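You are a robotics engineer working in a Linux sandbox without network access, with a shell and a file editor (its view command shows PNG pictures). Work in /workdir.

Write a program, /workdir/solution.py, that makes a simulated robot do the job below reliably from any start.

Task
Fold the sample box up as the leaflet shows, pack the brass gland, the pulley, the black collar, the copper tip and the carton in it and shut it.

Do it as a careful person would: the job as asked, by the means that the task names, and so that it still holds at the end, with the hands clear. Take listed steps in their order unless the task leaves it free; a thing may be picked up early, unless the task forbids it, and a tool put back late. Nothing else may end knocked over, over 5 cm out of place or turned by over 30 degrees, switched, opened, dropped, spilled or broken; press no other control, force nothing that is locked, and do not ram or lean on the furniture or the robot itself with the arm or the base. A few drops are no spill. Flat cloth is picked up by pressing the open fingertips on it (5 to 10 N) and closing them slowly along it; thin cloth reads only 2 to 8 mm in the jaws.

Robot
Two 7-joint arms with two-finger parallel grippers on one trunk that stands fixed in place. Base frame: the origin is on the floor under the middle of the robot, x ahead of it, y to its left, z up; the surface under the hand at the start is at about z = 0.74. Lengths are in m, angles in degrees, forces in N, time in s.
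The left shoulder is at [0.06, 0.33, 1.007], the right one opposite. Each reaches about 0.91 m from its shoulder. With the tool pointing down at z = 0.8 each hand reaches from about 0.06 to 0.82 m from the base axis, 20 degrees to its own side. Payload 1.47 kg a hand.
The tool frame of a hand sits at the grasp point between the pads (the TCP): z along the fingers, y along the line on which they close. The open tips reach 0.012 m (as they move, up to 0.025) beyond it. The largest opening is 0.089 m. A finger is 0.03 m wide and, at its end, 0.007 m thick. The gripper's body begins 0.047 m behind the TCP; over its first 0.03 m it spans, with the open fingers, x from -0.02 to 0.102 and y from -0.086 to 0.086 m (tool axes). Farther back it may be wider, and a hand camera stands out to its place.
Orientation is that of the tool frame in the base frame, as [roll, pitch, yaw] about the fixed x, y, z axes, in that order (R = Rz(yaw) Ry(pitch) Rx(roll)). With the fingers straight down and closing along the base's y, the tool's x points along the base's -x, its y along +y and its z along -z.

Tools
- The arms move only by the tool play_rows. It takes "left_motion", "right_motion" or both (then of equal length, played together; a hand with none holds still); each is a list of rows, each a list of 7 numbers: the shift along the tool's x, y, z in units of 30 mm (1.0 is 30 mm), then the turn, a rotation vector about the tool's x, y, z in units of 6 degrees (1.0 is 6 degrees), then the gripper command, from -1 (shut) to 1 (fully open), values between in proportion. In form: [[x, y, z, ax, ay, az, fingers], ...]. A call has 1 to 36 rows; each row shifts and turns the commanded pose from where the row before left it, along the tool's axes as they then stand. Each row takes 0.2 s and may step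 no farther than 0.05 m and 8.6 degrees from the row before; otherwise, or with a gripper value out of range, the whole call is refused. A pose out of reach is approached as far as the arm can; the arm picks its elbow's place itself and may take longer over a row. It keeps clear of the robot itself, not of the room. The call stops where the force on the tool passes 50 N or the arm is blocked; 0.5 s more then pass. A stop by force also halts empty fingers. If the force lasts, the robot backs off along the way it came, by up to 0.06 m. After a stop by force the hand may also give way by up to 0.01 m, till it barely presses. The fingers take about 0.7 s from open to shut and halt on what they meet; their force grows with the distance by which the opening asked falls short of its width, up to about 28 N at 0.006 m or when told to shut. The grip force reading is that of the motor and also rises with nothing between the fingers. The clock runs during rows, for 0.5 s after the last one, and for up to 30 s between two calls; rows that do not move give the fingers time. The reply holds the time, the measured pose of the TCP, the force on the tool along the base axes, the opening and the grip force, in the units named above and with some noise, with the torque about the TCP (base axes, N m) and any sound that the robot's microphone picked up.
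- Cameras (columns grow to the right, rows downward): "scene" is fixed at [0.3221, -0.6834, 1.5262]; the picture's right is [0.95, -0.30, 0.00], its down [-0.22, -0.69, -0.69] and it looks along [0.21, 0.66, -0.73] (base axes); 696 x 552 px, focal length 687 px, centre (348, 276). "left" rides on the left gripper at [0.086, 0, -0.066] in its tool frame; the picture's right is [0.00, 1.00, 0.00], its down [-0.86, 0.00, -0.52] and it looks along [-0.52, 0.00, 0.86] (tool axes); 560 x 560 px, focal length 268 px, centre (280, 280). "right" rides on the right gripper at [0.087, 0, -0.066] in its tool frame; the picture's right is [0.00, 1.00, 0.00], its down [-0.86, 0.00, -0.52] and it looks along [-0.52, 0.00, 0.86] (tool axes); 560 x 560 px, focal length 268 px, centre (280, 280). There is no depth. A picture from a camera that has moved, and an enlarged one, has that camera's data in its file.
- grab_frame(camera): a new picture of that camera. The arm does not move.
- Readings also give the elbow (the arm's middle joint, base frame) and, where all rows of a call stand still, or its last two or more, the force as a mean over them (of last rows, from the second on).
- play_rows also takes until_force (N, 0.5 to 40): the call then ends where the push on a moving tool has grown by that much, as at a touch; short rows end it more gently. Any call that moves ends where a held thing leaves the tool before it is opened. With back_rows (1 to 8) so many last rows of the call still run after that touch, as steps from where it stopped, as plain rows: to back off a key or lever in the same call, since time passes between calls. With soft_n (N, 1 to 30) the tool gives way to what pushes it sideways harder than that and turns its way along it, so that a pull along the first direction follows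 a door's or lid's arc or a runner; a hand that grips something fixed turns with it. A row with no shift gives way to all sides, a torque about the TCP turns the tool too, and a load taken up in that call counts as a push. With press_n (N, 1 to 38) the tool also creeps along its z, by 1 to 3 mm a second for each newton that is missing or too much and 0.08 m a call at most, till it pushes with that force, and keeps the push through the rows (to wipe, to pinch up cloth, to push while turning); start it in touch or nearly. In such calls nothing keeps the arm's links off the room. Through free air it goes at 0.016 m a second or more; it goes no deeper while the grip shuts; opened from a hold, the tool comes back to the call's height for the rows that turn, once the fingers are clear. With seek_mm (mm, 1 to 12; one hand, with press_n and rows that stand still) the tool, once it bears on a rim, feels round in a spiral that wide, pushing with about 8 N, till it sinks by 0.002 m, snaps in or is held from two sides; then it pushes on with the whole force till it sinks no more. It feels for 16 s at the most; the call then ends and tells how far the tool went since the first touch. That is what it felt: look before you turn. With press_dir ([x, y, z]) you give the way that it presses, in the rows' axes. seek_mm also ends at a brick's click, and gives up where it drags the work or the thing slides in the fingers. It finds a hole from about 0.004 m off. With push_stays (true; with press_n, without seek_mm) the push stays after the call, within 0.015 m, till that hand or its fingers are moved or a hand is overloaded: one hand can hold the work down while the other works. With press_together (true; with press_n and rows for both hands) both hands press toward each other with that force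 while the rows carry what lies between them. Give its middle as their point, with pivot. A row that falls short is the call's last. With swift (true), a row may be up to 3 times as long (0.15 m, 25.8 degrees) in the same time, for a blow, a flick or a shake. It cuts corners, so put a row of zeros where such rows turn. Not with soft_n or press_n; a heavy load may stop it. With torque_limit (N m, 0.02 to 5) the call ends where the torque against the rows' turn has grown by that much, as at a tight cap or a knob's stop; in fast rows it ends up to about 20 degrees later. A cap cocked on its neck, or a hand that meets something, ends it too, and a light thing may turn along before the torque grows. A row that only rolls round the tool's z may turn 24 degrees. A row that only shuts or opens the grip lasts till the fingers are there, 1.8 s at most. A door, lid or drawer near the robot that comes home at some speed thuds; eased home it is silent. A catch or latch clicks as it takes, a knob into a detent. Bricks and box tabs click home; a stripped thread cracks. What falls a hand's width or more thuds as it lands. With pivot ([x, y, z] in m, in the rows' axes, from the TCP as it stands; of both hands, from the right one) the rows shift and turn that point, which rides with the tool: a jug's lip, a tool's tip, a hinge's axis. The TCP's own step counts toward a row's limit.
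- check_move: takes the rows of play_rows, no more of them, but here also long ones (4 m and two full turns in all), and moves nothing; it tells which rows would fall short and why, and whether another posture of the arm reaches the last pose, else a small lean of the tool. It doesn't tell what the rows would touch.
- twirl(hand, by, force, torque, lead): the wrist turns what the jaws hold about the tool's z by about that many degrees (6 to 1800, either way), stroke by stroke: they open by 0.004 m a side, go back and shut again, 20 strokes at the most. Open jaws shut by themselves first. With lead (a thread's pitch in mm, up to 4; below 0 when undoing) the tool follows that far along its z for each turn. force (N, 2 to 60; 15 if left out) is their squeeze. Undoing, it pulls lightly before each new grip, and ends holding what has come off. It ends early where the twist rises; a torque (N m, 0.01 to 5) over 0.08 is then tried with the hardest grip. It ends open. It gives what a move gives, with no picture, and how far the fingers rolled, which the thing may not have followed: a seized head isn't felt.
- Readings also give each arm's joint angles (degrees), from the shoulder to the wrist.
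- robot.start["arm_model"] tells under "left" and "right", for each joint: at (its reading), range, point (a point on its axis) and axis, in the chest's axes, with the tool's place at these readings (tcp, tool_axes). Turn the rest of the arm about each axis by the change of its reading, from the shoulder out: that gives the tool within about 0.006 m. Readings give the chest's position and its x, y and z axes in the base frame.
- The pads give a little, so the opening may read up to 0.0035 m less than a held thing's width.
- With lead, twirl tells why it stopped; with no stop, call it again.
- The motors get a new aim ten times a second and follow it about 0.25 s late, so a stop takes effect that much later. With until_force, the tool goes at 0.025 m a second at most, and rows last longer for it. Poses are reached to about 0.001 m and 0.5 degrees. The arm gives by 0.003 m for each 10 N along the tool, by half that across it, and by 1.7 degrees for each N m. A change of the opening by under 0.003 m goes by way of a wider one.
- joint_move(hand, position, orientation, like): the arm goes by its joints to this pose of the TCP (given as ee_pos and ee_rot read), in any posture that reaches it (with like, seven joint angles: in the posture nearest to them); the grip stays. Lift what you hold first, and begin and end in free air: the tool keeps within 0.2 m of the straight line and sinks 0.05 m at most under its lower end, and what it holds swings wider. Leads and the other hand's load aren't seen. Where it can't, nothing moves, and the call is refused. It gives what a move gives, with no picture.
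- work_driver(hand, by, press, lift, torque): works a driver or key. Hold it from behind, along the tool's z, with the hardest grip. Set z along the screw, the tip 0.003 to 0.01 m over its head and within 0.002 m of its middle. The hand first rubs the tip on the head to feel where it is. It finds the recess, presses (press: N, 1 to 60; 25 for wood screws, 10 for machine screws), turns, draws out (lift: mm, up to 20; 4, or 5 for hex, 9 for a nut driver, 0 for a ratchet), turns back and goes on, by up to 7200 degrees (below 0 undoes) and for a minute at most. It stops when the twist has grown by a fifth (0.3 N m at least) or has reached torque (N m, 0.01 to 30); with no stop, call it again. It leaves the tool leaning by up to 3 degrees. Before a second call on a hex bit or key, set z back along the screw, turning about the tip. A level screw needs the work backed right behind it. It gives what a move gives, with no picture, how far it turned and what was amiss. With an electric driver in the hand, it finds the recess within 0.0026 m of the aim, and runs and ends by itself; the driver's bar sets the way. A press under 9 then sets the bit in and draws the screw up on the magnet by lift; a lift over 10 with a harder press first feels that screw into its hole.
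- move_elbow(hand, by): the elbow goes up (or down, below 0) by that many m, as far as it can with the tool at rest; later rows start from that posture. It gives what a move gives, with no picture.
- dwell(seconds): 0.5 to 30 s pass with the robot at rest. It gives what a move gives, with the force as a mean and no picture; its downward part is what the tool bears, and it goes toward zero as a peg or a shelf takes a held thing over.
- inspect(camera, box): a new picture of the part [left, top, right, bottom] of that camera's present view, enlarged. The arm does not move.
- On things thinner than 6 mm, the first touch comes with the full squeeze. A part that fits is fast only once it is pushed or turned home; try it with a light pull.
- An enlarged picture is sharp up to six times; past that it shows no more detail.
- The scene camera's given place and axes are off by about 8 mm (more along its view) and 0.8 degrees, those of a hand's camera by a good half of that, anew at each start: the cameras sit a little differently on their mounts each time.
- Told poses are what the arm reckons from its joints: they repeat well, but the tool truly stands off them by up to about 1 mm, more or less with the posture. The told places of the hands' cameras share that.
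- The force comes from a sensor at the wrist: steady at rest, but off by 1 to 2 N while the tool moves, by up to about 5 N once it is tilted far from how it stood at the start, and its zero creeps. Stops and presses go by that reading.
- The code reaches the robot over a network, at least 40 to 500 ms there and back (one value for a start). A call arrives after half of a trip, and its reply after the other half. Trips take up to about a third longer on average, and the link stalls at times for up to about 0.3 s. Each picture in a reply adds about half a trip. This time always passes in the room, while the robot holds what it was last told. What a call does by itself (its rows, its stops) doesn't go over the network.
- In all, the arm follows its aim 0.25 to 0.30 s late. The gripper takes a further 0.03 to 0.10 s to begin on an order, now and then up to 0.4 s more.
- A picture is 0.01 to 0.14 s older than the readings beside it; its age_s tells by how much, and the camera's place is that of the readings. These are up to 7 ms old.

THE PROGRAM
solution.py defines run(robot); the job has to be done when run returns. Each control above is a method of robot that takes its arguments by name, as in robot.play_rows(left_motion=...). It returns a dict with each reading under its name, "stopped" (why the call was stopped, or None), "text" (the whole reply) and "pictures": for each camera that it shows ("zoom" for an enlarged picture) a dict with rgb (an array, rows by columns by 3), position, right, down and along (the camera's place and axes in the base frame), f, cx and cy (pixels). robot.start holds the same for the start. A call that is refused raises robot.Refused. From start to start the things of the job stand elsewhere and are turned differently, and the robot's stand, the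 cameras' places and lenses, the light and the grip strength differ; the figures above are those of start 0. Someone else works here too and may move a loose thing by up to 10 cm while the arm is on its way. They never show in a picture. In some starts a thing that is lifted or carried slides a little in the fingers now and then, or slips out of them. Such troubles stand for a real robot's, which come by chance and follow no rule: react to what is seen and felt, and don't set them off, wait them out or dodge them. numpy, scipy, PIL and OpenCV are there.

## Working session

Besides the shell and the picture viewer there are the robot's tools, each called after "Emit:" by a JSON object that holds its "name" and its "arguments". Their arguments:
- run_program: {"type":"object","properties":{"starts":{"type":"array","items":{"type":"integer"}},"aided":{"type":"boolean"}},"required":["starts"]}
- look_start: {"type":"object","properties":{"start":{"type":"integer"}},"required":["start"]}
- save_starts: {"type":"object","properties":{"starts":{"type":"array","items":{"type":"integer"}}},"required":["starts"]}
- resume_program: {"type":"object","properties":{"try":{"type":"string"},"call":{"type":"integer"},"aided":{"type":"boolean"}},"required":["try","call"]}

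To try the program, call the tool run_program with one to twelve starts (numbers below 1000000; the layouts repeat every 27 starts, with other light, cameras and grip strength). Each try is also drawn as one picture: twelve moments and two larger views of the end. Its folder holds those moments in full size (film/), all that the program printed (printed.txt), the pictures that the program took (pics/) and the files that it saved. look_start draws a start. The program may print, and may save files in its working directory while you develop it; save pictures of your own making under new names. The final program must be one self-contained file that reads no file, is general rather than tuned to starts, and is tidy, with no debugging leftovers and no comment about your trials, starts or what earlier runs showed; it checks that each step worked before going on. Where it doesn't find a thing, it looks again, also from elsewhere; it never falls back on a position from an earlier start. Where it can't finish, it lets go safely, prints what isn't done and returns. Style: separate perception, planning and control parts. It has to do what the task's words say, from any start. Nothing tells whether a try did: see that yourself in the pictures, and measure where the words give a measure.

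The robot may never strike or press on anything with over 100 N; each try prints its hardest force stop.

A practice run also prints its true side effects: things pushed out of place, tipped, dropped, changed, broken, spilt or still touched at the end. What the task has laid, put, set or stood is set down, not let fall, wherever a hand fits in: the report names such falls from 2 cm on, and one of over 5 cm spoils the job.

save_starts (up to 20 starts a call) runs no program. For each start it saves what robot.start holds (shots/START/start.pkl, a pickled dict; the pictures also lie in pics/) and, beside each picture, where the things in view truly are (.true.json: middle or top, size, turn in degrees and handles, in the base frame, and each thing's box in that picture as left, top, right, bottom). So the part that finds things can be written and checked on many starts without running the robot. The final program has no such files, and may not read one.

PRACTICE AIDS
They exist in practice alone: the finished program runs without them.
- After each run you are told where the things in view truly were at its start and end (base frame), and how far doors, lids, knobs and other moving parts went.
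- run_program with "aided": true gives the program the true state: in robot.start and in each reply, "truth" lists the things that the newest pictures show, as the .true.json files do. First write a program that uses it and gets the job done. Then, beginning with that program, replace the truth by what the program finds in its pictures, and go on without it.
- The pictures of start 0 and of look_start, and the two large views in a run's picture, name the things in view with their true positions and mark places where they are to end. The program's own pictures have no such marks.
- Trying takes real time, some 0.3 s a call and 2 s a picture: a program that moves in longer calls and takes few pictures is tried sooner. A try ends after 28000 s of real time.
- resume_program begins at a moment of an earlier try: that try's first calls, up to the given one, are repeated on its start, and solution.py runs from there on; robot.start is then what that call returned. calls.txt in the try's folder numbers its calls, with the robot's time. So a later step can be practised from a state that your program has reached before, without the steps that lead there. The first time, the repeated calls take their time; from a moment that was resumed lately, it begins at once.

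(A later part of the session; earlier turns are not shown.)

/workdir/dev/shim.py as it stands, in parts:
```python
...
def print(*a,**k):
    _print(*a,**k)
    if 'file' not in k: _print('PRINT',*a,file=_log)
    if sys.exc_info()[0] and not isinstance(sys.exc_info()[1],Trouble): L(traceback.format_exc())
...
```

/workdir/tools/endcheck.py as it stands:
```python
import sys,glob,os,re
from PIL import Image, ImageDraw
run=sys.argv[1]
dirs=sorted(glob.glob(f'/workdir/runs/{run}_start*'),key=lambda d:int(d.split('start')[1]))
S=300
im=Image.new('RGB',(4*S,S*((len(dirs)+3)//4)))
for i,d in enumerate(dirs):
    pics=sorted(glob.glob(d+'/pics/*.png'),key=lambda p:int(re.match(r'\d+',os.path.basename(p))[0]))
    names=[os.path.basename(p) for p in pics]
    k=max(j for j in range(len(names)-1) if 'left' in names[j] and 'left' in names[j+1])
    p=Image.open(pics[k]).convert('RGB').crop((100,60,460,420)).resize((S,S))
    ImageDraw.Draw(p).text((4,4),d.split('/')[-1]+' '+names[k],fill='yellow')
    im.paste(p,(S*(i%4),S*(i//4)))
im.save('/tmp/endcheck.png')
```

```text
start 139: the program ran to its end; ended at 1067 s after 523 calls; force stops 0; side effects: none; picture: runs/123_start139/film.png
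truly, at the start (base frame, m): sample box middle [0.53, -0.056, 0.741], turned -99.0 degrees; brass gland middle [0.538, 0.11, 0.753], turned -124.0 degrees; sample box inside top [0.532, -0.056, 0.743], turned -99.0 degrees; pulley middle [0.399, 0.075, 0.75], turned -109.0 degrees; black collar middle [0.574, 0.18, 0.749], turned -24.0 degrees; copper tip middle [0.633, -0.356, 0.755], turned -161.0 degrees; carton middle [0.491, -0.388, 0.751], turned 17.0 degrees; sample box right front ear middle [0.42, -0.149, 0.741], turned to -0.0 degrees (shut 90.0, open 0.0); sample box right side middle [0.514, -0.164, 0.741], turned to 0.0 degrees (shut 90.0, open 0.0); sample box left front ear middle [0.454, 0.066, 0.741], turned to -0.0 degrees (shut 90.0, open 0.0); sample box inner wall middle [0.389, -0.034, 0.741], turned to 0.0 degrees (shut 90.0, open 0.0); sample box wall top middle [0.414, -0.038, 0.741], turned to -0.0 degrees (shut 90.0, open 0.0); sample box front wall middle [0.44, -0.042, 0.741], turned to -0.0 degrees (shut 90.0, open 0.0); sample box right back ear middle [0.604, -0.178, 0.741], turned to 0.0 degrees (shut 90.0, open 0.0); sample box left side middle [0.547, 0.052, 0.741], turned to 0.0 degrees (shut 90.0, open 0.0); sample box back wall middle [0.621, -0.07, 0.741], turned to -0.0 degrees (shut 90.0, open 0.0)
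truly, at the end (base frame, m): sample box inside top [0.404, 0.019, 0.743], turned -90.0 degrees; sample box left side middle [0.402, 0.106, 0.764], turned to 89.7 degrees (shut 90.0, open 0.0); sample box left lid wing middle [0.407, 0.101, 0.766], turned to 90.0 degrees (shut 90.0, open 0.0); sample box right side middle [0.402, -0.067, 0.764], turned to 89.8 degrees (shut 90.0, open 0.0); sample box right lid wing middle [0.407, -0.063, 0.766], turned to 89.9 degrees (shut 90.0, open 0.0); sample box wall top middle [0.336, 0.019, 0.787], turned to 82.4 degrees (shut 90.0, open 0.0); sample box lid middle [0.409, 0.019, 0.783], turned to 95.6 degrees (shut 90.0, open 0.0); sample box inner wall middle [0.34, 0.019, 0.765], turned to 96.6 degrees (shut 90.0, open 0.0); sample box front wall middle [0.333, 0.019, 0.764], turned to 89.4 degrees (shut 90.0, open 0.0); sample box lid flap middle [0.345, 0.019, 0.762], turned to 84.0 degrees (shut 90.0, open 0.0); sample box back wall middle [0.472, 0.019, 0.764], turned to 87.4 degrees (shut 90.0, open 0.0)
truly, parts that move: sample box right front ear turns from 90 (shut) to 0 (open) degrees: -0 at the start, -24.3 to 172 on the way, 89.6 at the end; sample box right side turns from 90 (shut) to 0 (open) degrees: 0 at the start, 0 to 145.8 on the way, 89.8 at the end; sample box left front ear turns from 90 (shut) to 0 (open) degrees: -0 at the start, -23.8 to 172 on the way, 89.6 at the end; sample box inner wall turns from 90 (shut) to 0 (open) degrees: 0 at the start, 0 to 129.2 on the way, 96.6 at the end; sample box wall top turns from 90 (shut) to 0 (open) degrees: -0 at the start, -0 to 86.5 on the way, 82.4 at the end; sample box front wall turns from 90 (shut) to 0 (open) degrees: -0 at the start, -0.2 to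 90.7 on the way, 89.4 at the end; sample box right back ear turns from 90 (shut) to 0 (open) degrees: 0 at the start, -24.3 to 172 on the way, 89.4 at the end; sample box left side turns from 90 (shut) to 0 (open) degrees: 0 at the start, 0 to 145.5 on the way, 89.7 at the end
make room to fold: the pulley is not in the fingers
The box is packed and shut.

start 142: the program ran to its end; ended at 1018 s after 476 calls; force stops 0; side effects: none; picture: runs/123_start142/film.png
truly, at the start (base frame, m): sample box middle [0.469, -0.138, 0.741], turned -81.0 degrees; brass gland middle [0.486, 0.208, 0.753], turned -9.0 degrees; sample box inside top [0.471, -0.138, 0.743], turned -81.0 degrees; pulley middle [0.34, 0.101, 0.75], turned 164.0 degrees; black collar middle [0.608, 0.232, 0.749], turned -159.0 degrees; copper tip middle [0.669, -0.29, 0.755], turned -52.0 degrees; carton middle [0.428, -0.314, 0.751], turned 112.0 degrees; sample box left side middle [0.452, -0.03, 0.741], turned to 0.0 degrees (shut 90.0, open 0.0); sample box left back ear middle [0.543, -0.016, 0.741], turned to 0.0 degrees (shut 90.0, open 0.0); sample box left front ear middle [0.359, -0.045, 0.741], turned to -0.0 degrees (shut 90.0, open 0.0); sample box right front ear middle [0.393, -0.26, 0.741], turned to -0.0 degrees (shut 90.0, open 0.0); sample box left lid wing middle [0.633, -0.013, 0.741], turned to 0.0 degrees (shut 90.0, open 0.0); sample box right side middle [0.486, -0.246, 0.741], turned to 0.0 degrees (shut 90.0, open 0.0); sample box front wall middle [0.379, -0.152, 0.741], turned to -0.0 degrees (shut 90.0, open 0.0); sample box wall top middle [0.353, -0.156, 0.741], turned to -0.0 degrees (shut 90.0, open 0.0); sample box inner wall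 middle [0.328, -0.16, 0.741], turned to 0.0 degrees (shut 90.0, open 0.0)
truly, at the end (base frame, m): sample box middle [0.37, 0.001, 0.741], turned -90.0 degrees; sample box inside top [0.372, 0.001, 0.743], turned -90.0 degrees; sample box left side middle [0.37, 0.088, 0.764], turned to 89.7 degrees (shut 90.0, open 0.0); sample box right side middle [0.371, -0.085, 0.764], turned to 89.7 degrees (shut 90.0, open 0.0); sample box left lid wing middle [0.375, 0.083, 0.766], turned to 90.1 degrees (shut 90.0, open 0.0); sample box right lid wing middle [0.376, -0.08, 0.766], turned to 90.4 degrees (shut 90.0, open 0.0); sample box wall top middle [0.304, 0.001, 0.787], turned to 81.6 degrees (shut 90.0, open 0.0); sample box lid middle [0.378, 0.001, 0.783], turned to 95.6 degrees (shut 90.0, open 0.0); sample box inner wall middle [0.308, 0.001, 0.765], turned to 97.4 degrees (shut 90.0, open 0.0); sample box front wall middle [0.301, 0.001, 0.764], turned to 89.4 degrees (shut 90.0, open 0.0); sample box lid flap middle [0.313, 0.001, 0.762], turned to 84.0 degrees (shut 90.0, open 0.0); sample box back wall middle [0.441, 0.002, 0.764], turned to 87.4 degrees (shut 90.0, open 0.0)
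truly, parts that move: sample box left side turns from 90 (shut) to 0 (open) degrees: 0 at the start, -0.1 to 145.4 on the way, 89.7 at the end; sample box left back ear turns from 90 (shut) to 0 (open) degrees: 0 at the start, -23.6 to 172 on the way, 89.4 at the end; sample box left front ear turns from 90 (shut) to 0 (open) degrees: -0 at the start, -23.6 to 172 on the way, 89.6 at the end; sample box right front ear turns from 90 (shut) to 0 (open) degrees: -0 at the start, -23.5 to 172 on the way, 89.6 at the end; sample box left lid wing turns from 90 (shut) to 0 (open) degrees: 0 at the start, 0 to 172 on the way, 90.1 at the end; sample box right side turns from 90 (shut) to 0 (open) degrees: 0 at the start, 0 to 145.4 on the way, 89.7 at the end; sample box front wall turns from 90 (shut) to 0 (open) degrees: -0 at the start, -0.2 to 90.8 on the way, 89.4 at the end; sample box wall top turns from 90 (shut) to 0 (open) degrees: -0 at the start, -0 to 86.2 on the way, 81.6 at the end
The box is packed and shut.
```

```bash
cd /workdir; python3 tools/endcheck.py 123; python3 - <<'EOF'
from PIL import Image, ImageDraw
import glob
a=Image.open('/tmp/endcheck.png').resize((800,600))
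ds=sorted(glob.glob('/workdir/runs/123_start*'))
im=Image.new('RGB',(1800,600)); im.paste(a,(0,0))
for i,d in enumerate(ds):
    q=Image.open(sorted(glob.glob(d+'/film/*.png'))[-1]).convert('RGB').resize((250,200)); ImageDraw.Draw(q).text((4,4),d[-8:],fill='yellow'); im.paste(q,(800+250*(i%4),200*(i//4)))
im.save('/tmp/m.png')
EOF
cmp solution.py keep/solution_v9.py && echo same; cmp solution.py runs/123_start130/solution.py && echo tested; grep -n "open(\|truth\|pickle\|import " solution.py; python3 -m pyflakes solution.py 2>&1 | head -5; grep -n -i "\btrial\b.*#\|start [0-9]\|layout\|debug" solution.py; sed -n 1,22p solution.py
```

```text
same
tested
6:import itertools
7:import re
8:from collections import namedtuple
9:from contextlib import contextmanager, suppress
10:from functools import partial
12:import cv2
13:import numpy as np
14:from scipy.optimize import least_squares
15:from scipy.spatial.transform import Rotation
python3.13: No module named pyflakes
"""Folds a mailer box from its flat blank, packs five parts in it and shuts it.

Lengths are in mm, angles in degrees, forces in N. The box frame has its origin on the table under the
middle of the box's floor: u points to the lid, v to the left, w up.
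"""
import itertools
import re
from collections import namedtuple
from contextlib import contextmanager, suppress
from functools import partial

import cv2
import numpy as np
from scipy.optimize import least_squares
from scipy.spatial.transform import Rotation

# ======================================================================================================
# Geometry
# ======================================================================================================

TABLE_Z = 740.0
HANDS = ("left", "right")
```

View /tmp/m.png

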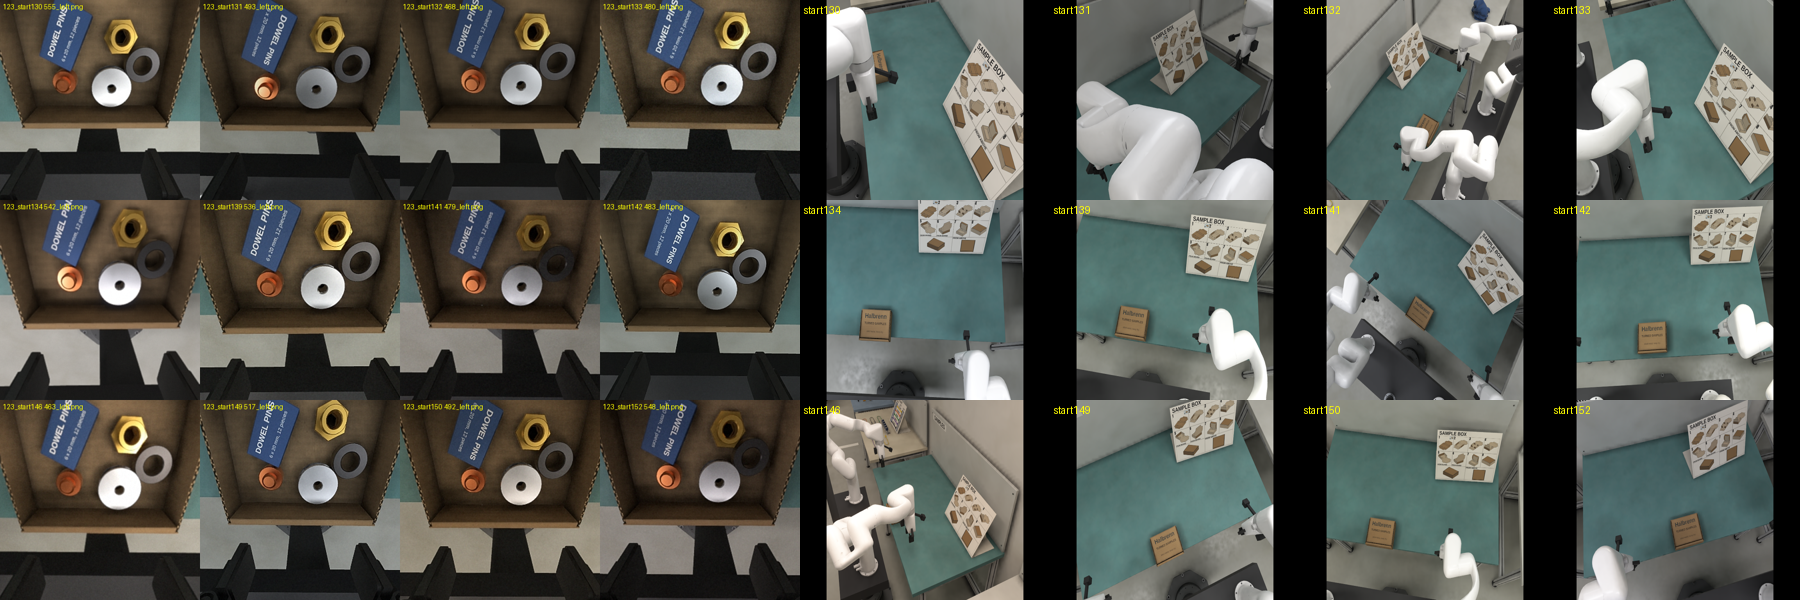

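```bash
cd /workdir && cmp solution.py keep/solution_v9.py && echo same && python3 -c "import ast;ast.parse(open('solution.py').read());print('parses')" && wc -l solution.py && grep -nE "open\(|pickle|truth|imwrite|np\.save|np\.load" solution.py | head
```

```text
same
parses
2023 solution.py
```

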